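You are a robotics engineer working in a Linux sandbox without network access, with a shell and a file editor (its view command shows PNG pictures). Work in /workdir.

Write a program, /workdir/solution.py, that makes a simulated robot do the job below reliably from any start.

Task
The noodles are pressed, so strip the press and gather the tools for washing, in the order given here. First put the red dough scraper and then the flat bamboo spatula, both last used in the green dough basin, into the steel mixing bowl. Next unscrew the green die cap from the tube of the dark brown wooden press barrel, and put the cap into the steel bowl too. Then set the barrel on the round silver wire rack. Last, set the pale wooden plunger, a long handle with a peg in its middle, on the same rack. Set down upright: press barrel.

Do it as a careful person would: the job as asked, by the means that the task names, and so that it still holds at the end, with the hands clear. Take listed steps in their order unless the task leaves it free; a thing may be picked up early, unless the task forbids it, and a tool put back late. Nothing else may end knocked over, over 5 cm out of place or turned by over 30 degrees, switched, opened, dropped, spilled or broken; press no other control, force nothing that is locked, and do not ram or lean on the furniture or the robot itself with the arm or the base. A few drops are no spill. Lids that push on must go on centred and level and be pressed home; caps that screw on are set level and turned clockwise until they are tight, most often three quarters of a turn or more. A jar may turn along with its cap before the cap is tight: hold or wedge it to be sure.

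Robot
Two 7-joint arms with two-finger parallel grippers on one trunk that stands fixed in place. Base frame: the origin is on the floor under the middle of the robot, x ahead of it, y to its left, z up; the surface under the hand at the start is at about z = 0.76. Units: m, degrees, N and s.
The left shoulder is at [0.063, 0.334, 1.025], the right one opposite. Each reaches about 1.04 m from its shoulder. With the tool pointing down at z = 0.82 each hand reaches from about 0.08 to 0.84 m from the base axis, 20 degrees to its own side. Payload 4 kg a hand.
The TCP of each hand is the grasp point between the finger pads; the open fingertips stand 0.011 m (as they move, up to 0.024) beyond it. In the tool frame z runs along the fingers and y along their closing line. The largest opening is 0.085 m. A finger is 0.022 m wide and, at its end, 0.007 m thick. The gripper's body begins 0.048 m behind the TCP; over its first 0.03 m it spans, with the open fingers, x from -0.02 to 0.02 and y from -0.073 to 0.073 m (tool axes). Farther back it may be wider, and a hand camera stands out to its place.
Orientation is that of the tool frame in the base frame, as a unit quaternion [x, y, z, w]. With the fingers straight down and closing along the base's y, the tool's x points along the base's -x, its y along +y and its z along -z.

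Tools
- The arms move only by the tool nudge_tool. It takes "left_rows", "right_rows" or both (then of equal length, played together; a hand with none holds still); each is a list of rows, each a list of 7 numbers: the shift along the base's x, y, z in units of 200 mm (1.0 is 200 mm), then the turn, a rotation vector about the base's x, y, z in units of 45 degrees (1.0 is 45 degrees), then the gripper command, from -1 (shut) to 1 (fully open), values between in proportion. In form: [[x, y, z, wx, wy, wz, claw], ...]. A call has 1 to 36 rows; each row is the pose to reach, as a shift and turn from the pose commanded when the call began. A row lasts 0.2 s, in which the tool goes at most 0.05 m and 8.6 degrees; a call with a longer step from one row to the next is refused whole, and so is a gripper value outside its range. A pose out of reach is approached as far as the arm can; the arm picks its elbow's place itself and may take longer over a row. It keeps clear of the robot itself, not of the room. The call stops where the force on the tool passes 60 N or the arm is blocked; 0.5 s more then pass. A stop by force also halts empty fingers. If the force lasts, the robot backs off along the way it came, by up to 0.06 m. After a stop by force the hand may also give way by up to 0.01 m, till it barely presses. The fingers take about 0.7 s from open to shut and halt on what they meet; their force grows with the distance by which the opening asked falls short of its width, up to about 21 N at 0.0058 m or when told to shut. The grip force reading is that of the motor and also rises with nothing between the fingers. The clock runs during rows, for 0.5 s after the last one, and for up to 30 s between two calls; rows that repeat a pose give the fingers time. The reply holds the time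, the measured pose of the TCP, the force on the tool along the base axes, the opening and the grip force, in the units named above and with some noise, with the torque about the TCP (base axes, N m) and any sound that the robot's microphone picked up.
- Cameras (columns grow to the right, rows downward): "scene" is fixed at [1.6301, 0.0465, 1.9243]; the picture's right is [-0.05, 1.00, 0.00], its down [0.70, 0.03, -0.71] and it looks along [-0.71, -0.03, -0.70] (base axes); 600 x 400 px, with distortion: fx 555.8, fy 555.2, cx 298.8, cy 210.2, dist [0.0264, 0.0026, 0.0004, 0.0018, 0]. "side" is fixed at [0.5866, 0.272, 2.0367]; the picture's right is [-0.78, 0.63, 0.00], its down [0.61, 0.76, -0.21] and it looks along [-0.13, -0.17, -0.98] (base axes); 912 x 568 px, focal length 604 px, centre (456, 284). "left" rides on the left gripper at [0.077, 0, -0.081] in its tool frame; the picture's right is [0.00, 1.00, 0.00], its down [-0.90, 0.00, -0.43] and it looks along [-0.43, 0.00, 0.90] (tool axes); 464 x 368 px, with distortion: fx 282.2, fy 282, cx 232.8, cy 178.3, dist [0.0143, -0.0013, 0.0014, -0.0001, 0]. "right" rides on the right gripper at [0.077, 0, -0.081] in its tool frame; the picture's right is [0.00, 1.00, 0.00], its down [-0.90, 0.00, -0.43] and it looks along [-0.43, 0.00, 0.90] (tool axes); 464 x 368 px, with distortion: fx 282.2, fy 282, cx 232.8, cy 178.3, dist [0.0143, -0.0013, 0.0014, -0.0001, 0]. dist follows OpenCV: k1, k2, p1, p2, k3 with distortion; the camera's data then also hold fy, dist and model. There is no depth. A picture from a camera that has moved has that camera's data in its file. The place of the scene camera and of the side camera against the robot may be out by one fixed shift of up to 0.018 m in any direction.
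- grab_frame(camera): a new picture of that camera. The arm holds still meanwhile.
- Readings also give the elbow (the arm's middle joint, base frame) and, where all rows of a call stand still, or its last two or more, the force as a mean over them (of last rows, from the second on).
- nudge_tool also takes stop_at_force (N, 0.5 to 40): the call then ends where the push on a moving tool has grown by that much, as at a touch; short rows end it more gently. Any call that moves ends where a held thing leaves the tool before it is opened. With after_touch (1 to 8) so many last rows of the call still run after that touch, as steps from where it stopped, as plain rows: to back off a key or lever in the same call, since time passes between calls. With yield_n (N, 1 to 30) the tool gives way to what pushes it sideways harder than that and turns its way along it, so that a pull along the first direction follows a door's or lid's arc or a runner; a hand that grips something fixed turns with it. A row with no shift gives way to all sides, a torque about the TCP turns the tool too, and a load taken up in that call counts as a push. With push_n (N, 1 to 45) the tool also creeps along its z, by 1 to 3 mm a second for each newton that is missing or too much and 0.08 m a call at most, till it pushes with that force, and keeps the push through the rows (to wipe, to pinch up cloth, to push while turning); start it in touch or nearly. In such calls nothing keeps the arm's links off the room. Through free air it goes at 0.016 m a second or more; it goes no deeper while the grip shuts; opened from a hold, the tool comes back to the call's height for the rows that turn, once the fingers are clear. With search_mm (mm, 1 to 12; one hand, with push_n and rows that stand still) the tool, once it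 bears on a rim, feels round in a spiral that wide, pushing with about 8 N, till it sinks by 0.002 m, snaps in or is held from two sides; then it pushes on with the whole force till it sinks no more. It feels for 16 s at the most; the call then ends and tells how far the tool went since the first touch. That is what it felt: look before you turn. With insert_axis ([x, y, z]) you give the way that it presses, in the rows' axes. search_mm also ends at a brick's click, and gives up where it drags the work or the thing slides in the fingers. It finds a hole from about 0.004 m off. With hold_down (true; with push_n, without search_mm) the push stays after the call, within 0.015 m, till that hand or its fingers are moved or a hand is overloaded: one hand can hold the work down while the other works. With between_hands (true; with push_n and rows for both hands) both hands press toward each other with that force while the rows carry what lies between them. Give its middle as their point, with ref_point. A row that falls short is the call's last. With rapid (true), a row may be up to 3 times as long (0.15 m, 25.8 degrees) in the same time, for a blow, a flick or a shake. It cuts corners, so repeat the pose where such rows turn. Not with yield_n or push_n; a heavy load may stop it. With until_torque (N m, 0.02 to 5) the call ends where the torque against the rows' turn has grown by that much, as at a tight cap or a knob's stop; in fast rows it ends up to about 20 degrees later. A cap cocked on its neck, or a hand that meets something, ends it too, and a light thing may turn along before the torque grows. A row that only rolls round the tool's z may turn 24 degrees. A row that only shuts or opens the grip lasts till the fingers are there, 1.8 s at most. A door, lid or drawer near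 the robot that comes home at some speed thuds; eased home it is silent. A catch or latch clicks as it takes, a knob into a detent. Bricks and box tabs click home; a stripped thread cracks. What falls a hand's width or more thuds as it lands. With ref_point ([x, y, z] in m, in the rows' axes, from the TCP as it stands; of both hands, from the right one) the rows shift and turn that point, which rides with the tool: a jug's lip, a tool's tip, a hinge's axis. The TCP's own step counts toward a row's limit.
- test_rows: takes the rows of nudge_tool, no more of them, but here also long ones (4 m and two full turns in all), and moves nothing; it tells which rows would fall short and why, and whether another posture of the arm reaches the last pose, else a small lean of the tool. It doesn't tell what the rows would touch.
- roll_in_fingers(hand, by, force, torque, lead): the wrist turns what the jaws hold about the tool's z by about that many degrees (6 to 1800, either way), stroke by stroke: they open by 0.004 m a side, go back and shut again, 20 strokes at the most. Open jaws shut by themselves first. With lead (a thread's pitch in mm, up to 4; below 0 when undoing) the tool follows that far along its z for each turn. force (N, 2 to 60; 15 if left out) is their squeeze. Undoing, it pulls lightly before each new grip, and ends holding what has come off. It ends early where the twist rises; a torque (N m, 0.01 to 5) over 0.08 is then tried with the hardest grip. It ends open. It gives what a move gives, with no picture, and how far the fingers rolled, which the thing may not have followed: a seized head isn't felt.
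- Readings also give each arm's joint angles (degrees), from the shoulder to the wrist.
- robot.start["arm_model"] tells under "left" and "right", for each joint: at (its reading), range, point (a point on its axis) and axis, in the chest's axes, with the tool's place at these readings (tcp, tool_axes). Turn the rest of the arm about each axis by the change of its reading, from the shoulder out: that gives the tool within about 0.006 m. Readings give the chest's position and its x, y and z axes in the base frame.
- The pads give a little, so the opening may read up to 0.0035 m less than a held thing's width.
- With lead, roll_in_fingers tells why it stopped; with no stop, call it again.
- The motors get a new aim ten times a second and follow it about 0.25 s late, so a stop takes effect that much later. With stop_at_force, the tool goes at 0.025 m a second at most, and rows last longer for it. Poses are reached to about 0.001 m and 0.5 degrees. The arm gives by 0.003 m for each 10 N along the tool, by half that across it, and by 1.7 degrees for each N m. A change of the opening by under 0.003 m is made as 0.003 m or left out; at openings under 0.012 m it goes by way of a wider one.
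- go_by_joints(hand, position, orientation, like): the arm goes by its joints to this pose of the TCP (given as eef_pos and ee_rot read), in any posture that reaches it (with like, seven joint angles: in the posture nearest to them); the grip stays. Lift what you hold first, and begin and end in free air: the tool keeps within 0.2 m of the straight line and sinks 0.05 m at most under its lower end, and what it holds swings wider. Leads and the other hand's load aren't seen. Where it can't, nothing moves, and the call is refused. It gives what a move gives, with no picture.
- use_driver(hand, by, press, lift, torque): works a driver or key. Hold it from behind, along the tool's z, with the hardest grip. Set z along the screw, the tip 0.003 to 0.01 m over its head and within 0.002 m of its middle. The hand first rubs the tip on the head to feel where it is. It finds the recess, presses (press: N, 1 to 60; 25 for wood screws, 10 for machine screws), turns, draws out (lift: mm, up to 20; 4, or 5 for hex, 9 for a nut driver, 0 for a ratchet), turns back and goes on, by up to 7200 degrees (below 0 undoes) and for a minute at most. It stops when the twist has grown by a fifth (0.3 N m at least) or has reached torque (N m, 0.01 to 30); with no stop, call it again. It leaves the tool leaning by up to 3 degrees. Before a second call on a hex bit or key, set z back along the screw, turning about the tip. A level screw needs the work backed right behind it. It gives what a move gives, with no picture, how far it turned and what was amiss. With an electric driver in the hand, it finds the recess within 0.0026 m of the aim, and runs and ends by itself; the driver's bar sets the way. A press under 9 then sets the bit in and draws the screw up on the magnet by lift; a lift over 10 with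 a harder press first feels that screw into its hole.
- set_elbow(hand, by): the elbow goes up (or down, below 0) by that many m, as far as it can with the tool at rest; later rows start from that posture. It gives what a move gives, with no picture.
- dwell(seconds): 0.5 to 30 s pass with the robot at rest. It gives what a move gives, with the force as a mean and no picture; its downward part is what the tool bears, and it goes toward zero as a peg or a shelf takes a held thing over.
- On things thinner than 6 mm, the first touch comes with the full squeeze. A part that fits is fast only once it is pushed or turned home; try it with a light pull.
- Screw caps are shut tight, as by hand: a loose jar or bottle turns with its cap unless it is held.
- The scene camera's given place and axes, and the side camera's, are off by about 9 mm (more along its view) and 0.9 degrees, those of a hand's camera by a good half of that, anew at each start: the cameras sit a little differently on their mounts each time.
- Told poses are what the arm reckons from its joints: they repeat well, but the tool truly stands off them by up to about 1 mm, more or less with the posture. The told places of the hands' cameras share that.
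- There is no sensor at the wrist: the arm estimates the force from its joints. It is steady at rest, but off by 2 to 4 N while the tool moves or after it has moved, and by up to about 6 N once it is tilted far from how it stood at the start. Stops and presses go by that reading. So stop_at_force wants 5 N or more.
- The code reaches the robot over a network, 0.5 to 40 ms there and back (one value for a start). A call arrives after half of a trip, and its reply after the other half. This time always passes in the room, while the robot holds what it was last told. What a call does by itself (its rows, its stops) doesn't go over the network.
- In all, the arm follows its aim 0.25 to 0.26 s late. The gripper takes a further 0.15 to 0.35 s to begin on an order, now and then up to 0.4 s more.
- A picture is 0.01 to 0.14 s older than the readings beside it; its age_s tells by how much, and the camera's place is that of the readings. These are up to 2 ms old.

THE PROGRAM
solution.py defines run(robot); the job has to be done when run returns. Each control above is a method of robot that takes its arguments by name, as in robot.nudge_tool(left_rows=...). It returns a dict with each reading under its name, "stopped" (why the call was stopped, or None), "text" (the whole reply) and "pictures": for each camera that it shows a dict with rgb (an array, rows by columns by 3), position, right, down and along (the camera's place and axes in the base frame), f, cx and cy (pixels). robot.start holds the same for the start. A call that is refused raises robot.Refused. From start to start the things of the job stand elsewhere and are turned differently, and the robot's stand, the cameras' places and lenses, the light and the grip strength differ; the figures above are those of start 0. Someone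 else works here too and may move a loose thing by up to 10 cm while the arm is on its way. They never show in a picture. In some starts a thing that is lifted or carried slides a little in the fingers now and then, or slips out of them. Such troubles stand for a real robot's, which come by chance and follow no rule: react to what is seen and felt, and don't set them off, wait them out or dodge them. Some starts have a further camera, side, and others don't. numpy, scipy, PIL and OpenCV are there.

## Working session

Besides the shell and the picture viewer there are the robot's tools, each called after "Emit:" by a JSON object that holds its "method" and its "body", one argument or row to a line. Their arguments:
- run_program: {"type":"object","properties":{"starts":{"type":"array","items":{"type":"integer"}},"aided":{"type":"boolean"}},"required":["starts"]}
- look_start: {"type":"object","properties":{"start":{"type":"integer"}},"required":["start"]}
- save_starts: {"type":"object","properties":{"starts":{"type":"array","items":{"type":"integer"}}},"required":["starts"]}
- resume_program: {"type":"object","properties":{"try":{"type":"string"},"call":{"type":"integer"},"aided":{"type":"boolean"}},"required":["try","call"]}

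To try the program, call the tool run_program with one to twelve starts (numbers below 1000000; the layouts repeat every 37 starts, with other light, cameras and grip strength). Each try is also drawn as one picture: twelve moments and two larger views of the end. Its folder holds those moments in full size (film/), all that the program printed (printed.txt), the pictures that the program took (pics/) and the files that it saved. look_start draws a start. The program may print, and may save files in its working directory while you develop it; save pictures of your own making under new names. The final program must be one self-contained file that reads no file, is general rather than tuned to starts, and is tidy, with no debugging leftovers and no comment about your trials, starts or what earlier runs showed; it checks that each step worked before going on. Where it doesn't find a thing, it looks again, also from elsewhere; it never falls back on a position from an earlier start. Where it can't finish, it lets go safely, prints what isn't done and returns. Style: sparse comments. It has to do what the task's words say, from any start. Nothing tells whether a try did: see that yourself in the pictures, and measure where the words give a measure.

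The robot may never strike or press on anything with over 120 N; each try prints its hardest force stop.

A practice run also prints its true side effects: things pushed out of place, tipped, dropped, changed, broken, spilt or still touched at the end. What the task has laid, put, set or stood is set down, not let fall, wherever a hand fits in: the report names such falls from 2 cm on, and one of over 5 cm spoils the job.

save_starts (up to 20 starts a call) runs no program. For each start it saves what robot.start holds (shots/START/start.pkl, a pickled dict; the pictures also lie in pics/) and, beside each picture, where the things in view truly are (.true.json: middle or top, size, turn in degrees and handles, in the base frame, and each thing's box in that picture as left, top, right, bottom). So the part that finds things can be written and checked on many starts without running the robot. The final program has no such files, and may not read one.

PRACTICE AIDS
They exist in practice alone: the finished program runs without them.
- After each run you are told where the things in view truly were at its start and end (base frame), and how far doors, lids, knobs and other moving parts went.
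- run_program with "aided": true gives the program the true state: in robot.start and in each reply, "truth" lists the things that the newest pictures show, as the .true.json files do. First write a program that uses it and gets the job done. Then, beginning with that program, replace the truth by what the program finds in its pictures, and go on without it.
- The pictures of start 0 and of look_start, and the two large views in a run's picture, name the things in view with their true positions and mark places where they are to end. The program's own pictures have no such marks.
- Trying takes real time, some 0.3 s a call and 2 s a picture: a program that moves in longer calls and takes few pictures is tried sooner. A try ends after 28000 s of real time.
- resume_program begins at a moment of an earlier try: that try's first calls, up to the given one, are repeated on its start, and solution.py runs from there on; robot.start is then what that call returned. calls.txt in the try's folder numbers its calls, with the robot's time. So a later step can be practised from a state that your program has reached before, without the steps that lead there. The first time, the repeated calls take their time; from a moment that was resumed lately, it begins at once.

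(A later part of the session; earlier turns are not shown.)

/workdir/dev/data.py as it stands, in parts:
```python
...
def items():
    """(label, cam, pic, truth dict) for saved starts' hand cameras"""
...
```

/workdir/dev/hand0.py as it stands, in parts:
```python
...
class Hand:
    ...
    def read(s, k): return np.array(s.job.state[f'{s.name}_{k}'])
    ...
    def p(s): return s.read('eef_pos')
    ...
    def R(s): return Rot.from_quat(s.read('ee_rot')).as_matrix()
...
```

```bash
cd /workdir; cat dev/e4.py dev/spy.py dev/cam.py dev/models.py dev/data.py dev/t5.py dev/mlog.py dev/mont.py
```

```text
class Spy:
    def __init__(s, robot):
        s.r = robot; s.start = robot.start; s.Refused = robot.Refused; s.T = truth(robot.start); s.n = 0; s.job = None
    def __getattr__(s, k):
        def call(**kw):
            st = getattr(s.r, k)(**kw); s.n += 1
            hold = st if 'left_eef_pos' in st else s.job.state
            for n, t in truth(st).items():
                o = s.T.get(n)
                if o and (np.linalg.norm(np.array(o['centre']) - t['centre']) > 0.004 or abs((o.get('yaw', 0) - t.get('yaw', 0) + 180) % 360 - 180) > 4):
                    near = min(np.linalg.norm(np.array(hold[h + '_eef_pos']) - t['centre']) for h in ('left', 'right'))
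                    if near > 0.07 and 'mat' not in n: print('  !! call', s.n, k, n, o['centre'], o.get('yaw'), '->', t['centre'], t.get('yaw'), t.get('tilt'), 'L', hold['left_eef_pos'], 'R', hold['right_eef_pos'])
                s.T[n] = t
            if s.job: s.job.T = s.T
            if st['stopped'] and 'force on' not in st['stopped']: print('  !! call', s.n, 'stopped', st['stopped'])
            for l in st['text'].split('\n'):
                if l.startswith(('sound', 'heard')): print('  !! call', s.n, l)
            return st
        return call
def rel(j, H, name, tag):
    t = j.T[name]; print('  rel', tag, name[-8:], ((np.array(t['centre']) - H.p) @ H.R * 1000).round(), 'yaw', round((t['yaw'] - H.split(H.p, H.R)[1]) % 360), 'tilt', t['tilt'], 'w', H.read('gripper_width'), 'call', j.robot.n)
def held(H): return H.read('gripper_width') > 0.003
def cam_over(H, c, z, yaw, lean):
    R = tool(yaw, lean); along = R @ [-0.43, 0, 0.9]
    eye = np.array(c) - along * (z - c[2]) / -along[2]
    return eye - R @ [0.077, 0, -0.081], R
def hold_plan(j, c, d):
    L, Rr = j.left, j.right
    R = tool(d + 180, -25); g = c + 0.11 * unit(d); g[2] = 0.767; g = g - R[:, 2] * 0.024
    q = L.posture(g, R); q2 = L.posture(g + [0, 0, 0.15], R)
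    if q is None or q2 is None or min(L.chain.margin(q), L.chain.margin(q2)) < 15: return None
    pts = np.array([g + R @ v for v in ([0.085, 0, -0.09], [0, 0.05, -0.06], [0, -0.05, -0.06], [0, 0, -0.12])])
    for name, r in (('steel mixing bowl', 0.13), ('steaming rack', 0.194)):
        o = np.array(j.T[name]['centre'])
        if np.linalg.norm((pts - o)[:, :2], axis=1).min() < r + 0.05: return None
    qr = Rr.posture(np.array([c[0], c[1], 0.867]), tool(180))
    def line(ch, q):
        t, _, p, _ = ch.forward(q); k = np.array([p[1], p[3], p[5], t + (p[5] - t) * 0.6])
        return np.concatenate([np.linspace(a, b, 10) for a, b in zip(k, k[1:])])
    a, b = line(L.chain, q), line(Rr.chain, qr)
    if np.linalg.norm(a[:, None] - b, axis=2).min() < 0.17: return None
    return g, R
def run(robot):
    try: run2(robot)
    except Exception:
        import traceback; print('!!', traceback.format_exc()[-400:])
def run2(robot):
    robot = Spy(robot); j = Job(robot); robot.job = j; L, Rr = j.left, j.right
    Rr.jump([0.45, -0.5, 1.2], tool(180, 25)); j.snap('right', 'survey')
    L.jump([0.5, 0.05, 1.17], tool(130, 15)); j.snap('left', 'cal')
    L.move([0.5, 0.0, 1.02], tool(130, 0)); j.snap('left', 'cal')
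    L.move([0.5, 0.0, 1.02], tool(220, 15)); j.snap('left', 'cal')
    L.move([0.5, 0.05, 1.12], tool(30, 0)); j.snap('left', 'cal')
    L.move([0.45, 0.45, 1.2], tool(180, 25)); j.snap('left', 'survey')
    Rr.move([0.55, -0.15, 1.17], tool(200, 15)); j.snap('right', 'cal')
    Rr.move([0.55, -0.15, 1.02], tool(200, 0)); j.snap('right', 'cal')
    Rr.move([0.55, -0.15, 1.02], tool(110, 15)); j.snap('right', 'cal')
    Rr.move([0.52, -0.15, 1.12], tool(300, 0)); j.snap('right', 'cal')
    Rr.move([0.7, -0.15, 1.2], tool(190, 50)); j.snap('right', 'far')
    Rr.move([0.5, -0.45, 1.2], tool(180, 25)); j.snap('right', 'survey')
    for name, dz, down in (('dough scraper', 0.013, 0.82), ('bamboo spatula', 0.021, 0.87)):
        for attempt in range(3):
            c, yaw = j.at(name)
            L.move([c[0], c[1], 1.02], tool(yaw + 90, 0)); L.grip(0.045); j.snap('left', name)
            L.move([c[0], c[1], 0.97], tool(yaw)); j.snap('left', name)
            c, yaw = j.at(name); g = c + (0.008 * unit(yaw) if name == 'dough scraper' else 0); R = tool(yaw)
            L.move([g[0], g[1], c[2] + 0.045], R); j.snap('left', name + ' near')
            L.move([g[0], g[1], c[2] + dz], R, step=0.004, stop_at_force=7)
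            if j.state['stopped']: L.move(L.p + [0, 0, 0.002])
            L.grip(0); rel(j, L, name, 'shut')
            L.move([g[0], g[1], 0.98], R); rel(j, L, name, 'lift')
            if not held(L): continue
            bowl, _ = j.at('steel mixing bowl')
            L.move([bowl[0], bowl[1], 1.0], tool(90)); j.snap('left', 'bowl'); rel(j, L, name, 'over')
            if not held(L): continue
            bowl, _ = j.at('steel mixing bowl'); q = bowl + [-0.018, 0, 0]
            L.move([q[0], q[1], down], tool(90)); rel(j, L, name, 'in')
            L.move([q[0], q[1], 0.78], tool(90), step=0.004, stop_at_force=5); rel(j, L, name, 'touch')
            L.grip(0.04); L.move([q[0], q[1], 1.02]); j.snap('left', 'placed'); j.at(name)
            break
    L.move([0.4, 0.35, 1.15], tool(130))
    name = 'noodle press barrel'
    c, yaw = j.at(name); Rr.move([c[0], c[1], 1.0], tool(180)); j.snap('right', name); c, yaw = j.at(name)
    opts = sorted(((abs(t) / 90 * 0.05 + math.hypot(dx, dy), dx, dy, t, e) for dx in (0, 0.05, 0.1, 0.15, -0.05) for dy in (0, 0.05, 0.1, -0.05) for t in range(-90, 91, 15) for e in (0, 180)))
    for cost, dx, dy, t, e in opts:
        if hold_plan(j, c + [dx, dy, 0], yaw + t + e): break
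    print('relocate', dx, dy, t, e)
    Rr.grip(0.07)
    if cost > 0:
        Rr.move([c[0], c[1], 0.9], tool(180)); Rr.move([c[0], c[1], 0.862], step=0.008, stop_at_force=8); Rr.grip(0); rel(j, Rr, name, 'shut')
        Rr.move(Rr.p + [0, 0, 0.01]); Rr.move(Rr.p + [dx, dy, 0], tool(180 + t), step=0.02); rel(j, Rr, name, 'moved')
        Rr.move(Rr.p - [0, 0, 0.015], step=0.004, stop_at_force=6); Rr.grip(0.07); Rr.move(Rr.p + [0, 0, 0.13]); j.snap('right', name)
    c, y2 = j.at(name); d = y2 if unit(y2) @ unit(yaw + t + e) > 0 else y2 + 180
    R = tool(d + 180, -25); g = c + 0.11 * unit(d); g[2] = 0.767; g = g - R[:, 2] * 0.024
    Rr.move([c[0] + 0.03, c[1] - 0.1, 1.1], tool(180))
    L.grip(0.06); L.jump(g + [0, 0, 0.2], R); L.show('jump'); j.snap('left', 'hold')
    L.move(g + [0, 0, 0.04], R); j.snap('left', 'hold'); L.move(g, R, step=0.005, stop_at_force=8); L.grip(0); L.show('shut')
    Rr.move([c[0], c[1], 0.97], tool(180)); j.snap('right', 'cap'); c, yaw = j.at(name); Rr.grip(0.06)
    Rr.move([c[0], c[1], 0.9], tool(180)); Rr.move([c[0], c[1], 0.867], tool(180), step=0.005, stop_at_force=8); Rr.show('down')
    j.state = robot.roll_in_fingers(hand='right', by=-900, force=40, torque=1.5, lead=-3); Rr.show('rolled'); Rr.claw = -1.0
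    Rr.move(Rr.p + [0, 0, 0.1]); rel(j, Rr, 'die cap', 'lift'); j.snap('right', 'cap off')
    L.grip(0.06); L.move(L.p + [0, 0, 0.2]); L.jump([0.35, 0.5, 1.15], tool(180))
    Rr.move(None, tool(200)); Rr.elbow(); bowl, _ = j.at('steel mixing bowl'); Rr.move([bowl[0], bowl[1], 1.0], tool(180)); Rr.show('over'); j.snap('right', 'bowl'); rel(j, Rr, 'die cap', 'over')
    bowl, _ = j.at('steel mixing bowl'); q = bowl + [0.03, 0, 0]
    Rr.move([q[0], q[1], 0.97], tool(-20)); Rr.move([q[0], q[1], 0.85]); Rr.move([q[0], q[1], 0.775], step=0.004, stop_at_force=5); rel(j, Rr, 'die cap', 'touch'); Rr.show()
    Rr.grip(0.054); Rr.move([q[0], q[1], 1.02]); j.snap('right', 'placed'); j.at('die cap')
    for name, side, gz, w in (('noodle press barrel', 1, 0.852, 0.07), ('noodle press plunger', -1, 0.868, 0.06)):
        Rr.grip(w)
        for attempt in range(3):
            c, yaw = j.at(name)
            if side < 0 and Rr.posture(np.array([c[0], c[1], 1.0]), tool(180)) is None:
                az = Rr.azimuth(c)
                Rr.move(np.array([c[0], c[1], 1.05]) - 0.15 * unit(az), tool(az + 180, 55)); j.snap('right', name); c, yaw = j.at(name); az = Rr.azimuth(c)
                for lean in range(20, 86, 5):
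                    R = tool(az + 180, lean); g = np.array([c[0], c[1], 0.852]); q = Rr.posture(g, R)
                    if q is not None and q[3] > 35: break
                print('lean', lean)
                Rr.move(g - R[:, 2] * 0.1, R); Rr.show('pre'); j.snap('right', name + ' near'); c, yaw = j.at(name); g = np.array([c[0], c[1], 0.852])
                Rr.move(g, R, step=0.01, stop_at_force=8); Rr.show('at'); Rr.grip(0); rel(j, Rr, name, 'shut')
                Rr.move(Rr.p + [0, 0, 0.012]); sh = Rr.chain.points[1]; t = np.array([*(sh + 0.64 * unit(az))[:2], Rr.p[2]])
                Rr.move(t, R, step=0.02); Rr.show('drawn'); rel(j, Rr, name, 'drawn')
                Rr.move(Rr.p - [0, 0, 0.02], step=0.004, stop_at_force=6); Rr.grip(w); Rr.move(Rr.p - R[:, 2] * 0.04 + [0, 0, 0.06]); Rr.move(Rr.p + [0, 0, 0.1]); Rr.show('away')
                c, yaw = j.at(name)
                Rr.jump([c[0], c[1], 1.02], tool(180))
            y = yaw if abs((yaw - 200 + 180) % 360 - 180) < 90 else yaw + 180
            Rr.move([c[0], c[1], 1.0], tool(y)); j.snap('right', name); c, yaw = j.at(name)
            y = yaw if abs((yaw - 200 + 180) % 360 - 180) < 90 else yaw + 180
            Rr.move([c[0], c[1], 0.91], tool(y)); j.snap('right', name + ' near'); Rr.move([c[0], c[1], gz], step=0.008, stop_at_force=8); Rr.grip(0); rel(j, Rr, name, 'shut')
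            Rr.move(Rr.p + [0, 0, 0.075]); rel(j, Rr, name, 'lift')
            if not held(Rr): Rr.grip(w); Rr.move(Rr.p + [0, 0, 0.08]); continue
            rack, ry_ = j.at('steaming rack'); q = rack + [0, -0.06 * side, 0]
            Rr.move([q[0], q[1], Rr.p[2]], tool(180), step=0.025); j.snap('right', 'rack'); rel(j, Rr, name, 'over')
            if not held(Rr): Rr.grip(w); Rr.move(Rr.p + [0, 0, 0.08]); continue
            Rr.move([q[0], q[1], gz + 0.04], step=0.004, stop_at_force=6); rel(j, Rr, name, 'touch'); Rr.show()
            Rr.grip(w); Rr.move(Rr.p + [0, 0, 0.15]); j.snap('right', 'placed'); j.at(name)
            break
class Spy:
    def __init__(s, robot):
        s.r = robot; s.start = robot.start; s.Refused = robot.Refused; s.T = truth(robot.start); s.n = 0; s.job = None
    def __getattr__(s, k):
        def call(**kw):
            st = getattr(s.r, k)(**kw); s.n += 1
            hold = st if 'left_eef_pos' in st else s.job.state
            for n, t in truth(st).items():
                o = s.T.get(n)
                if o and (np.linalg.norm(np.array(o['centre']) - t['centre']) > 0.004 or abs((o.get('yaw', 0) - t.get('yaw', 0) + 180) % 360 - 180) > 4):
                    near = min(np.linalg.norm(np.array(hold[h + '_eef_pos']) - t['centre']) for h in ('left', 'right'))
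                    if near > 0.07 and 'mat' not in n: print('  !! call', s.n, k, n, o['centre'], o.get('yaw'), '->', t['centre'], t.get('yaw'), t.get('tilt'), 'L', hold['left_eef_pos'], 'R', hold['right_eef_pos'])
                s.T[n] = t
            if s.job: s.job.T = s.T
            if st['stopped'] and 'force on' not in st['stopped']: print('  !! call', s.n, 'stopped', st['stopped'])
            for l in st['text'].split('\n'):
                if l.startswith(('sound', 'heard')): print('  !! call', s.n, l)
            return st
        return call
def rel(j, H, name, tag):
    t = j.T[name]; print('  rel', tag, name[-8:], ((np.array(t['centre']) - H.p) @ H.R * 1000).round(), 'yaw', round((t['yaw'] - H.split(H.p, H.R)[1]) % 360), 'tilt', t['tilt'], 'w', H.read('gripper_width'), 'call', j.robot.n)
def held(H): return H.read('gripper_width') > 0.008
TABLE = 0.76
class View:
    """A picture with its camera; mount is the hand camera's correction (turn, shift)."""

    def __init__(self, pic, mount=None):
        self.rgb = np.ascontiguousarray(pic['rgb'])
        self.told = np.array(pic['position'], float)
        self.told_axes = Rot.from_matrix(np.array([pic['right'], pic['down'], pic['along']]).T).as_matrix()
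        self.K = np.array([[pic['f'], 0, pic['cx']], [0, pic.get('fy', pic['f']), pic['cy']], [0, 0, 1]])
        self.dist = np.array(pic.get('dist', np.zeros(5)), float)
        self.correct(np.zeros(6) if mount is None else mount)

    def correct(self, mount):
        self.axes = self.told_axes @ Rot.from_rotvec(mount[:3]).as_matrix()
        self.eye = self.told + self.told_axes @ mount[3:]

    def project(self, points):
        c = (points - self.eye) @ self.axes
        depth = np.maximum(c[..., 2], 1e-3)
        x, y = np.clip(c[..., 0] / depth, -2, 2), np.clip(c[..., 1] / depth, -2, 2)
        k1, k2, p1, p2, _ = self.dist
        r2 = x * x + y * y
        radial = 1 + k1 * r2 + k2 * r2 * r2
        u = x * radial + 2 * p1 * x * y + p2 * (r2 + 2 * x * x)
        v = y * radial + p1 * (r2 + 2 * y * y) + 2 * p2 * x * y
        return np.stack([self.K[0, 0] * u + self.K[0, 2], self.K[1, 1] * v + self.K[1, 2]], -1)

    def sight(self, pixels):
        flat = cv2.undistortPoints(np.asarray(pixels, float).reshape(-1, 1, 2), self.K, self.dist)[:, 0]
        return np.c_[flat, np.ones(len(flat))]

    def on_level(self, sight, z):
        rays = sight @ self.axes.T
        return self.eye + rays * ((z - self.eye[2]) / np.minimum(rays[:, 2], -1e-3))[:, None]

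    def plan(self, centre, half, z, cell, image=None):
        n = int(round(half / cell))
        g = np.arange(-n, n + 1) * cell
        x, y = np.meshgrid(centre[0] + g, centre[1] + g)
        uv = self.project(np.stack([x, y, np.full_like(x, z)], -1)).astype(np.float32)
        return cv2.remap(self.rgb if image is None else image, uv[..., 0], uv[..., 1], cv2.INTER_LINEAR)

def calibrate(views):
    from scipy.optimize import least_squares
    sift = cv2.SIFT_create(1500, contrastThreshold=0.01)
    found = []
    for v in views:
        grey = cv2.cvtColor(v.rgb, cv2.COLOR_RGB2GRAY)
        keys, desc = sift.detectAndCompute(grey, None)
        sight = v.sight(np.array([k.pt for k in keys]) - 0.25)
        found.append((sight, desc))
    pairs = []
    for i in range(len(views)):
        for j in range(i):
            m = cv2.BFMatcher().knnMatch(found[i][1], found[j][1], k=2)
            idx = np.array([(a.queryIdx, a.trainIdx) for a, b in m if a.distance < 0.85 * b.distance]).reshape(-1, 2)
            a, b = found[i][0][idx[:, 0]], found[j][0][idx[:, 1]]
            near = np.linalg.norm(views[i].on_level(a, TABLE) - views[j].on_level(b, TABLE), axis=1) < 0.04
            pairs.append((views[i], a[near], views[j], b[near]))
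    def gaps(m):
        for v in views: v.correct(m)
        return np.concatenate([(u.on_level(a, TABLE) - v.on_level(b, TABLE))[:, :2].ravel() for u, a, v, b in pairs] + [m * np.r_[[0.1] * 3, [0.2] * 3]])
    m = np.zeros(6)
    for scale in (0.008, 0.003, 0.001):
        r = least_squares(gaps, m, loss='cauchy', f_scale=scale, x_scale=0.01); m = r.x
    g = np.linalg.norm(gaps(m)[:-6].reshape(-1, 2), axis=1)
    print('pairs', [len(p[1]) for p in pairs], 'inl', (g < 0.002).sum(), 'of', len(g), 'med', np.median(g).round(4), 'mount', np.degrees(m[:3]).round(2), (m[3:] * 1000).round(1))
    return m
def prism(outline, z0, z1):
    return np.array([(x, s * y, z) for x, y in outline for s in (1, -1) for z in (z0, z1)])


def drum(radius, z0, z1):
    return prism([(radius * math.cos(a), radius * math.sin(a)) for a in np.linspace(0, math.pi, 9)], z0, z1)


def mirrored(outline):
    return outline + [(-x, y) for x, y in outline if x]


WING = [prism(mirrored([(0.13, 0.0125), (0.05, 0.016)]), 0, 0.018),
        prism(mirrored([(0.054, 0.016), (0.018, 0.031), (0, 0.035)]), 0, 0.018)]
TUBE = [drum(0.019, 0.018, 0.094)]
PEG = [drum(0.014, 0.018, 0.114)]
CAP = [drum(0.022, 0.085, 0.097)]
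SPATULA = [prism([(-0.091, 0.009), (0.06, 0.0108), (0.085, 0.009), (0.091, 0.003)], -0.0025, 0.0025)]
SCRAPER = [prism([(-0.036, 0.023), (-0.032, 0.027), (-0.01, 0.029)], 0, 0.003),
           prism([(-0.012, 0.03), (-0.009, 0.03)], 0, 0.011),
           np.vstack([prism([(-0.01, 0.0095)], 0.002, 0.008), prism([(0.035, 0.011)], 0.024, 0.03)])]
import glob
def items():
    """(label, cam, pic, truth dict) for saved starts' hand cameras"""
    for s in range(37):
        d=pickle.load(open(f'/workdir/shots/{s}/start.pkl','rb'))
        T={}
        for f in glob.glob(f'/workdir/shots/{s}/pics/*.true.json'):
            for t in json.load(open(f))['things']:
                if 'centre' in t and ('size' in t or t['name'] not in T): T[t['name']]=t
                elif 'top' in t and t['name'] not in T: T[t['name']]={'centre':t['top'],'yaw':t['yaw']}
        for cam in d['pictures']: yield s,cam,d['pictures'][cam],T
def sil(v,parts,c,yaw):
    m=np.zeros(v.rgb.shape[:2],np.uint8)
    for p in parts:
        uv=v.project(p@rz(yaw).T+c); cv2.fillConvexPoly(m,cv2.convexHull((uv*16).astype(np.int32)),1,8,4)
    return m
def runlog(d):
    out=[]
    with open(d+'/log.pkl','rb') as f:
        while True:
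            try: out.append(pickle.load(f))
            except EOFError: break
    return out
for f in ('base0','cam','models','data'): exec(open(f'dev/{f}.py').read())
np.set_printoptions(precision=2,suppress=True,linewidth=200)
D=[]
for d in sorted(glob.glob('runs/008_*')):
    log=runlog(d); M={}; W={}
    for h in ('left','right'):
        V=[View(st['pictures'][c]) for t,c,st,s in log if c==h and t=='cal']; M[h]=calibrate(V)
        W[h]=np.median(np.concatenate([v.rgb[:230].reshape(-1,3) for v in V]),0)
    T={}
    for t,c,st,s in log:
        T.update(truth(st))
        D.append(dict(run=d[5:],tag=t,cam=c,pic=st['pictures'][c],mount=M[c],white=W[c],truth=dict(T),seen=list(truth(st)),width=s[c+'_gripper_width']))
    if d.endswith('t3'):
      for e in D:
        if e['run']!=d[5:] or e['cam']!='right': continue
        v=View(e['pic'],e['mount']); b=np.array(T['steel mixing bowl']['centre'])
        P=np.stack(np.meshgrid(b[0]+np.arange(.3,.36,.003),b[1]+np.arange(-.42,-.36,.003),[.76]),-1).reshape(-1,3); uv=v.project(P).astype(int)
        if (uv>=0).all() and (uv<[464,235]).all(): x=np.log(v.rgb[uv[:,1],uv[:,0]].mean(0)); print(e['tag'],x.mean().round(2),(x[0]-x[1]).round(3),(x[1]-x[2]).round(3))
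pickle.dump(D,open('dev/D.pkl','wb')); print(len(D))
import sys,glob,cv2,numpy as np
d=sys.argv[1]; n=int(sys.argv[2]); sc=float(sys.argv[3]); pats=sys.argv[4:] or ['*']
fs=sorted(f for p in pats for f in glob.glob(d+'/pics/'+p+'.png') if not f.split('/')[-1].startswith('000'))
ims=[]
for f in fs:
    im=cv2.imread(f); im=cv2.resize(im,None,fx=sc,fy=sc,interpolation=cv2.INTER_CUBIC if sc>1 else cv2.INTER_AREA)
    cv2.putText(im,f.split('/')[-1][:-4],(5,20),0,0.6,(0,255,255),2); ims.append(im)
H=max(i.shape[0] for i in ims);W=max(i.shape[1] for i in ims)
R=(len(ims)+n-1)//n
o=np.zeros((R*H,n*W,3),np.uint8)
for k,i in enumerate(ims): o[k//n*H:k//n*H+i.shape[0],k%n*W:k%n*W+i.shape[1]]=i
cv2.imwrite('/workdir/dev/m1.png',o)
import sys,pickle,cv2,numpy as np
cam=sys.argv[1]; ss=[int(x) for x in sys.argv[3:]]
ims=[]
for s in ss:
    d=pickle.load(open(f'shots/{s}/start.pkl','rb'))
    if cam not in d['pictures']: continue
    im=d['pictures'][cam]['rgb'][:,:,::-1].copy()
    cv2.putText(im,str(s),(5,20),0,0.7,(0,255,255),2)
    ims.append(im)
H=max(i.shape[0] for i in ims);W=max(i.shape[1] for i in ims)
n=3
R=(len(ims)+n-1)//n
o=np.zeros((R*H,n*W,3),np.uint8)
for k,i in enumerate(ims):
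    o[k//n*H:k//n*H+i.shape[0],k%n*W:k%n*W+i.shape[1]]=i
cv2.imwrite(sys.argv[2],o)
```

```bash
cd /workdir; python dev/mlog.py runs/008_start3 5 0.72; ls runs/008_start3/pics | grep png | wc -l
```

```text
44
```

View /workdir/dev/m1.png

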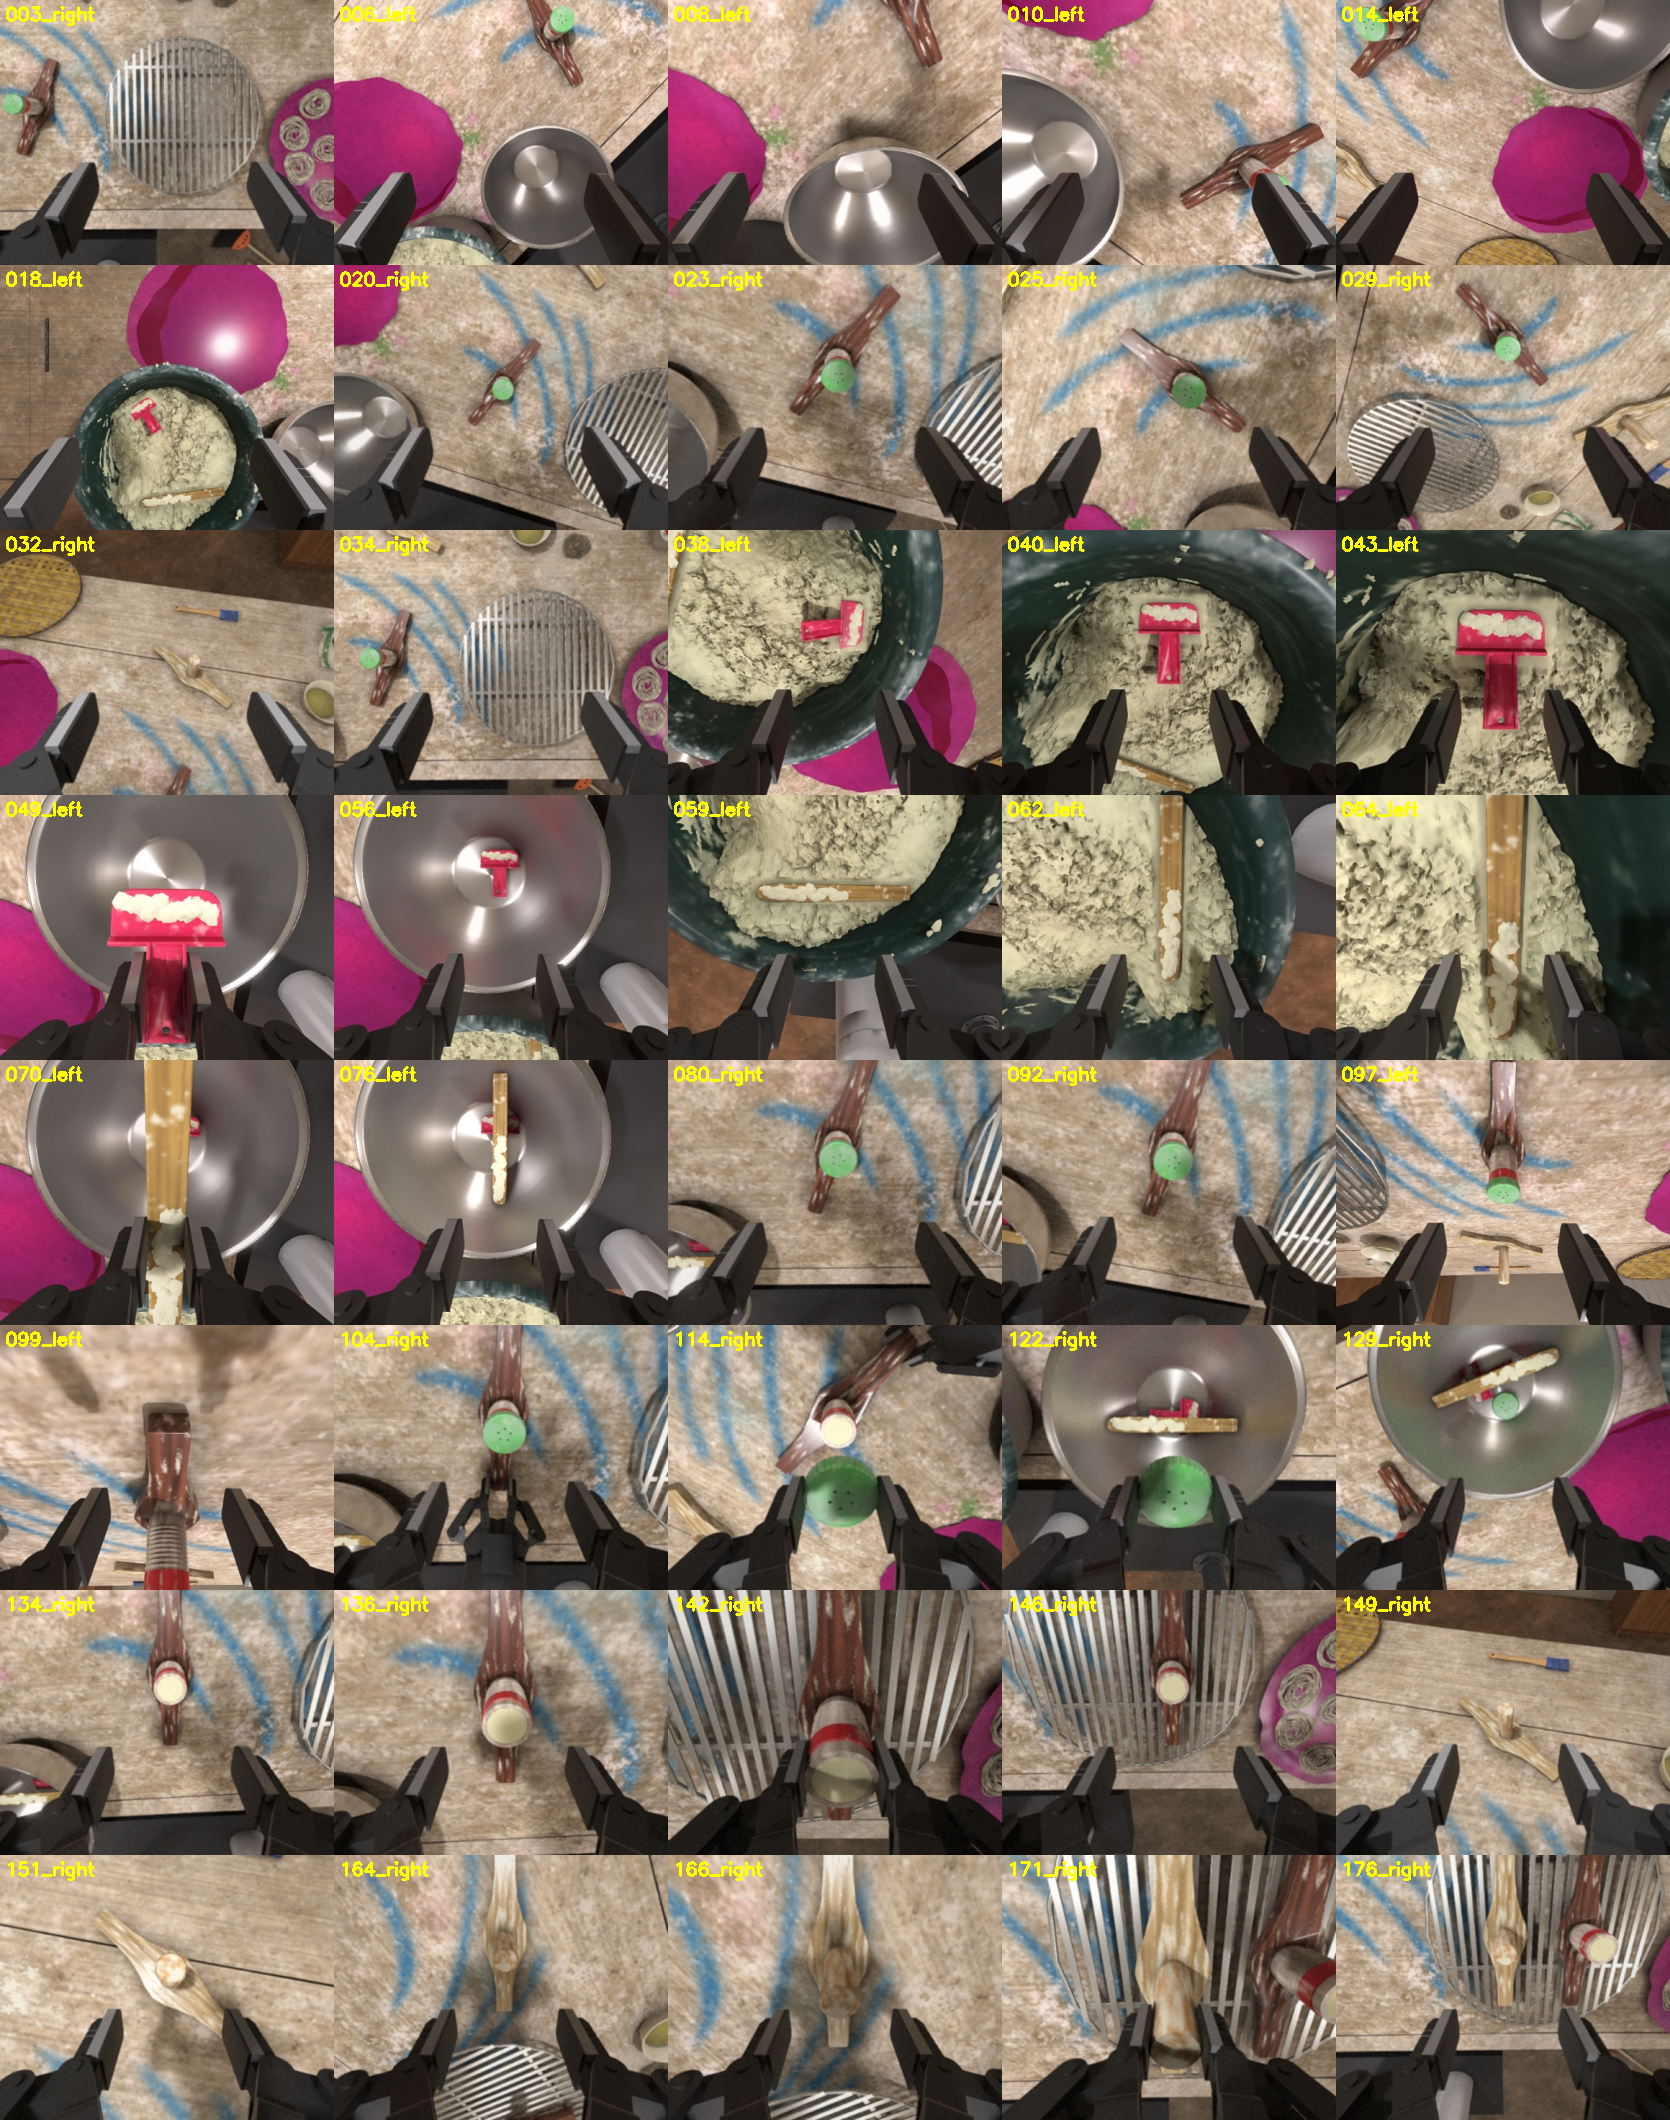

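View /workdir/start0/pics/000_scene.png

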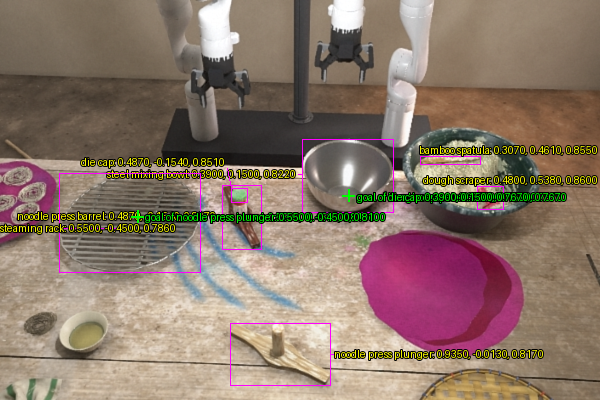

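```bash
mkdir -p /workdir/src; cd /workdir; cat > src/a_head.py <<'EOF'
"""Strip a noodle press and gather its tools for washing.

Things are found by fitting simple solids to the hand cameras' pictures. The left hand clears the
basin and steadies the barrel; the right hand unscrews the cap and fills the rack.
"""
import math
from typing import NamedTuple

import cv2
import numpy as np
from scipy.optimize import least_squares
from scipy.spatial import ConvexHull
from scipy.spatial.transform import Rotation

TABLE = 0.76
BOWL_RIM, BOWL_RADIUS = 0.885, 0.128
BASIN_RIM, BASIN_RADIUS = 0.911, 0.188
RACK_TOP, RACK_RADIUS = 0.81, 0.19
UP = np.array([0.0, 0.0, 1.0])


class Trouble(Exception):
    """A step did not go as meant."""


class Pose(NamedTuple):
    p: np.ndarray
    R: np.ndarray

    def at(self, local):
        return self.p + np.asarray(local, float) @ self.R.T

    @property
    def yaw(self):
        return bearing(self.R[:, 0])

    @property
    def tilt(self):
        return angle_between(self.R[:, 2], UP)


def turn(rotvec):
    return Rotation.from_rotvec(rotvec).as_matrix()


def rz(degrees):
    return turn([0, 0, math.radians(degrees)])


def ry(degrees):
    return turn([0, math.radians(degrees), 0])


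def tool(yaw, lean=0.0):
    """Fingers down with the camera behind the heading yaw; a lean above 0 raises the camera."""
    return rz(yaw) @ ry(lean) @ np.diag([-1.0, 1.0, -1.0])


def heading(yaw):
    return rz(yaw)[:, 0]


def bearing(v):
    return math.degrees(math.atan2(v[1], v[0]))


def wrap(degrees):
    return (degrees + 180) % 360 - 180


def angle_between(a, b):
    return math.degrees(math.atan2(np.linalg.norm(np.cross(a, b)), a @ b))


def apart(a, b):
    """Level distance between points."""
    return np.linalg.norm((np.asarray(a) - b)[..., :2], axis=-1)


def level(p, z):
    return np.array([p[0], p[1], z])


def fingertip(width):
    """How far the fingertips stand beyond the TCP at this opening."""
    sine = width / 0.114 - 0.1045
    return 0.011 + 0.057 * (math.sqrt(1 - sine * sine) - 0.766)
EOF
cat > dev/t6.py <<'EOF'
import sys; sys.path.insert(0,'/workdir')
exec(open('src/a_head.py').read())
import pickle
D=pickle.load(open('dev/D.pkl','rb'))
e=D[0]; print(e.keys()); print({k:v for k,v in e['pic'].items() if k!='rgb'})
for n,t in D[40]['truth'].items(): print(n,t)
for r in sorted({e['run'] for e in D}): print(r,[e['white'] for e in D if e['run']==r and e['cam']=='left'][0],[e['white'] for e in D if e['run']==r and e['cam']=='right'][0])
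EOF
python dev/t6.py
```

```text
dict_keys(['run', 'tag', 'cam', 'pic', 'mount', 'white', 'truth', 'seen', 'width'])
{'position': array([ 0.4847, -0.5005,  1.3052]), 'right': array([-0.0036, -1.    ,  0.0015]), 'down': array([-1.    ,  0.0036,  0.0074]), 'along': array([-0.0074, -0.0014, -1.    ]), 'f': 282.2, 'cx': 232.8, 'cy': 178.3, 'fy': 282.0, 'dist': array([ 0.0143, -0.0013,  0.0014, -0.0001,  0.    ]), 'model': 'radial', 'age_s': 0.027}
dough scraper {'name': 'dough scraper', 'centre': [0.43, 0.488, 0.86], 'size': [0.072, 0.06, 0.03], 'yaw': -142.0, 'tilt': 0, 'foot_top_z': [0.844, 0.875]}
steel mixing bowl {'name': 'steel mixing bowl', 'centre': [0.34, 0.1, 0.822], 'size': [0.26, 0.256, 0.125], 'yaw': -90.0, 'tilt': 0, 'foot_top_z': [0.76, 0.885]}
bamboo spatula {'name': 'bamboo spatula', 'centre': [0.257, 0.411, 0.855], 'size': [0.182, 0.022, 0.005], 'yaw': 99.0, 'tilt': 7, 'foot_top_z': [0.85, 0.859]}
noodle press barrel {'name': 'noodle press barrel', 'centre': [0.529, -0.157, 0.807], 'size': [0.26, 0.07, 0.094], 'yaw': -19.0, 'tilt': 0, 'foot_top_z': [0.76, 0.854], 'handles': [[0.439, -0.126, 0.769], [0.619, -0.188, 0.769]]}
die cap {'name': 'die cap', 'centre': [0.529, -0.157, 0.851], 'size': [0.044, 0.044, 0.012], 'yaw': -19.0, 'tilt': 0, 'foot_top_z': [0.845, 0.857]}
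noodle press plunger {'name': 'noodle press plunger', 'centre': [0.88, -0.178, 0.817], 'size': [0.26, 0.07, 0.114], 'yaw': -121.0, 'tilt': 0, 'foot_top_z': [0.76, 0.874], 'handles': [[0.929, -0.097, 0.769], [0.831, -0.26, 0.769]]}
steaming rack {'name': 'steaming rack', 'centre': [0.503, -0.531, 0.786], 'size': [0.388, 0.388, 0.051], 'yaw': 1.0, 'tilt': 0, 'foot_top_z': [0.76, 0.811]}
top mesh mat of the pile {'name': 'top mesh mat of the pile', 'centre': [0.635, 0.279, 0.765], 'corners': [[0.792, 0.197, 0.764], [0.802, 0.381, 0.765], [0.518, 0.416, 0.765], [0.525, 0.167, 0.764]], 'top_z': 0.765, 'own_corners': [[0.518, 0.416, 0.765], [0.525, 0.167, 0.764], [0.765, 0.168, 0.764], [0.802, 0.381, 0.765]], 'lies_open': 1.0}
dough basin {'name': 'dough basin', 'centre': [0.35, 0.443, 0.835], 'size': [0.375, 0.375, 0.151], 'yaw': -90.0, 'tilt': 0, 'foot_top_z': [0.76, 0.911]}
008_start14 [115. 108.  95.] [103. 106. 105.]
008_start3 [190. 164. 144.] [173. 157. 140.]
008_start32 [110.  98.  89.] [144. 132. 117.]
008_start4 [159. 141. 113.] [168. 149. 122.]
008_start5 [162. 135. 111.] [148. 137. 125.]
008_start8 [121. 111. 101.] [137. 128. 120.]
```

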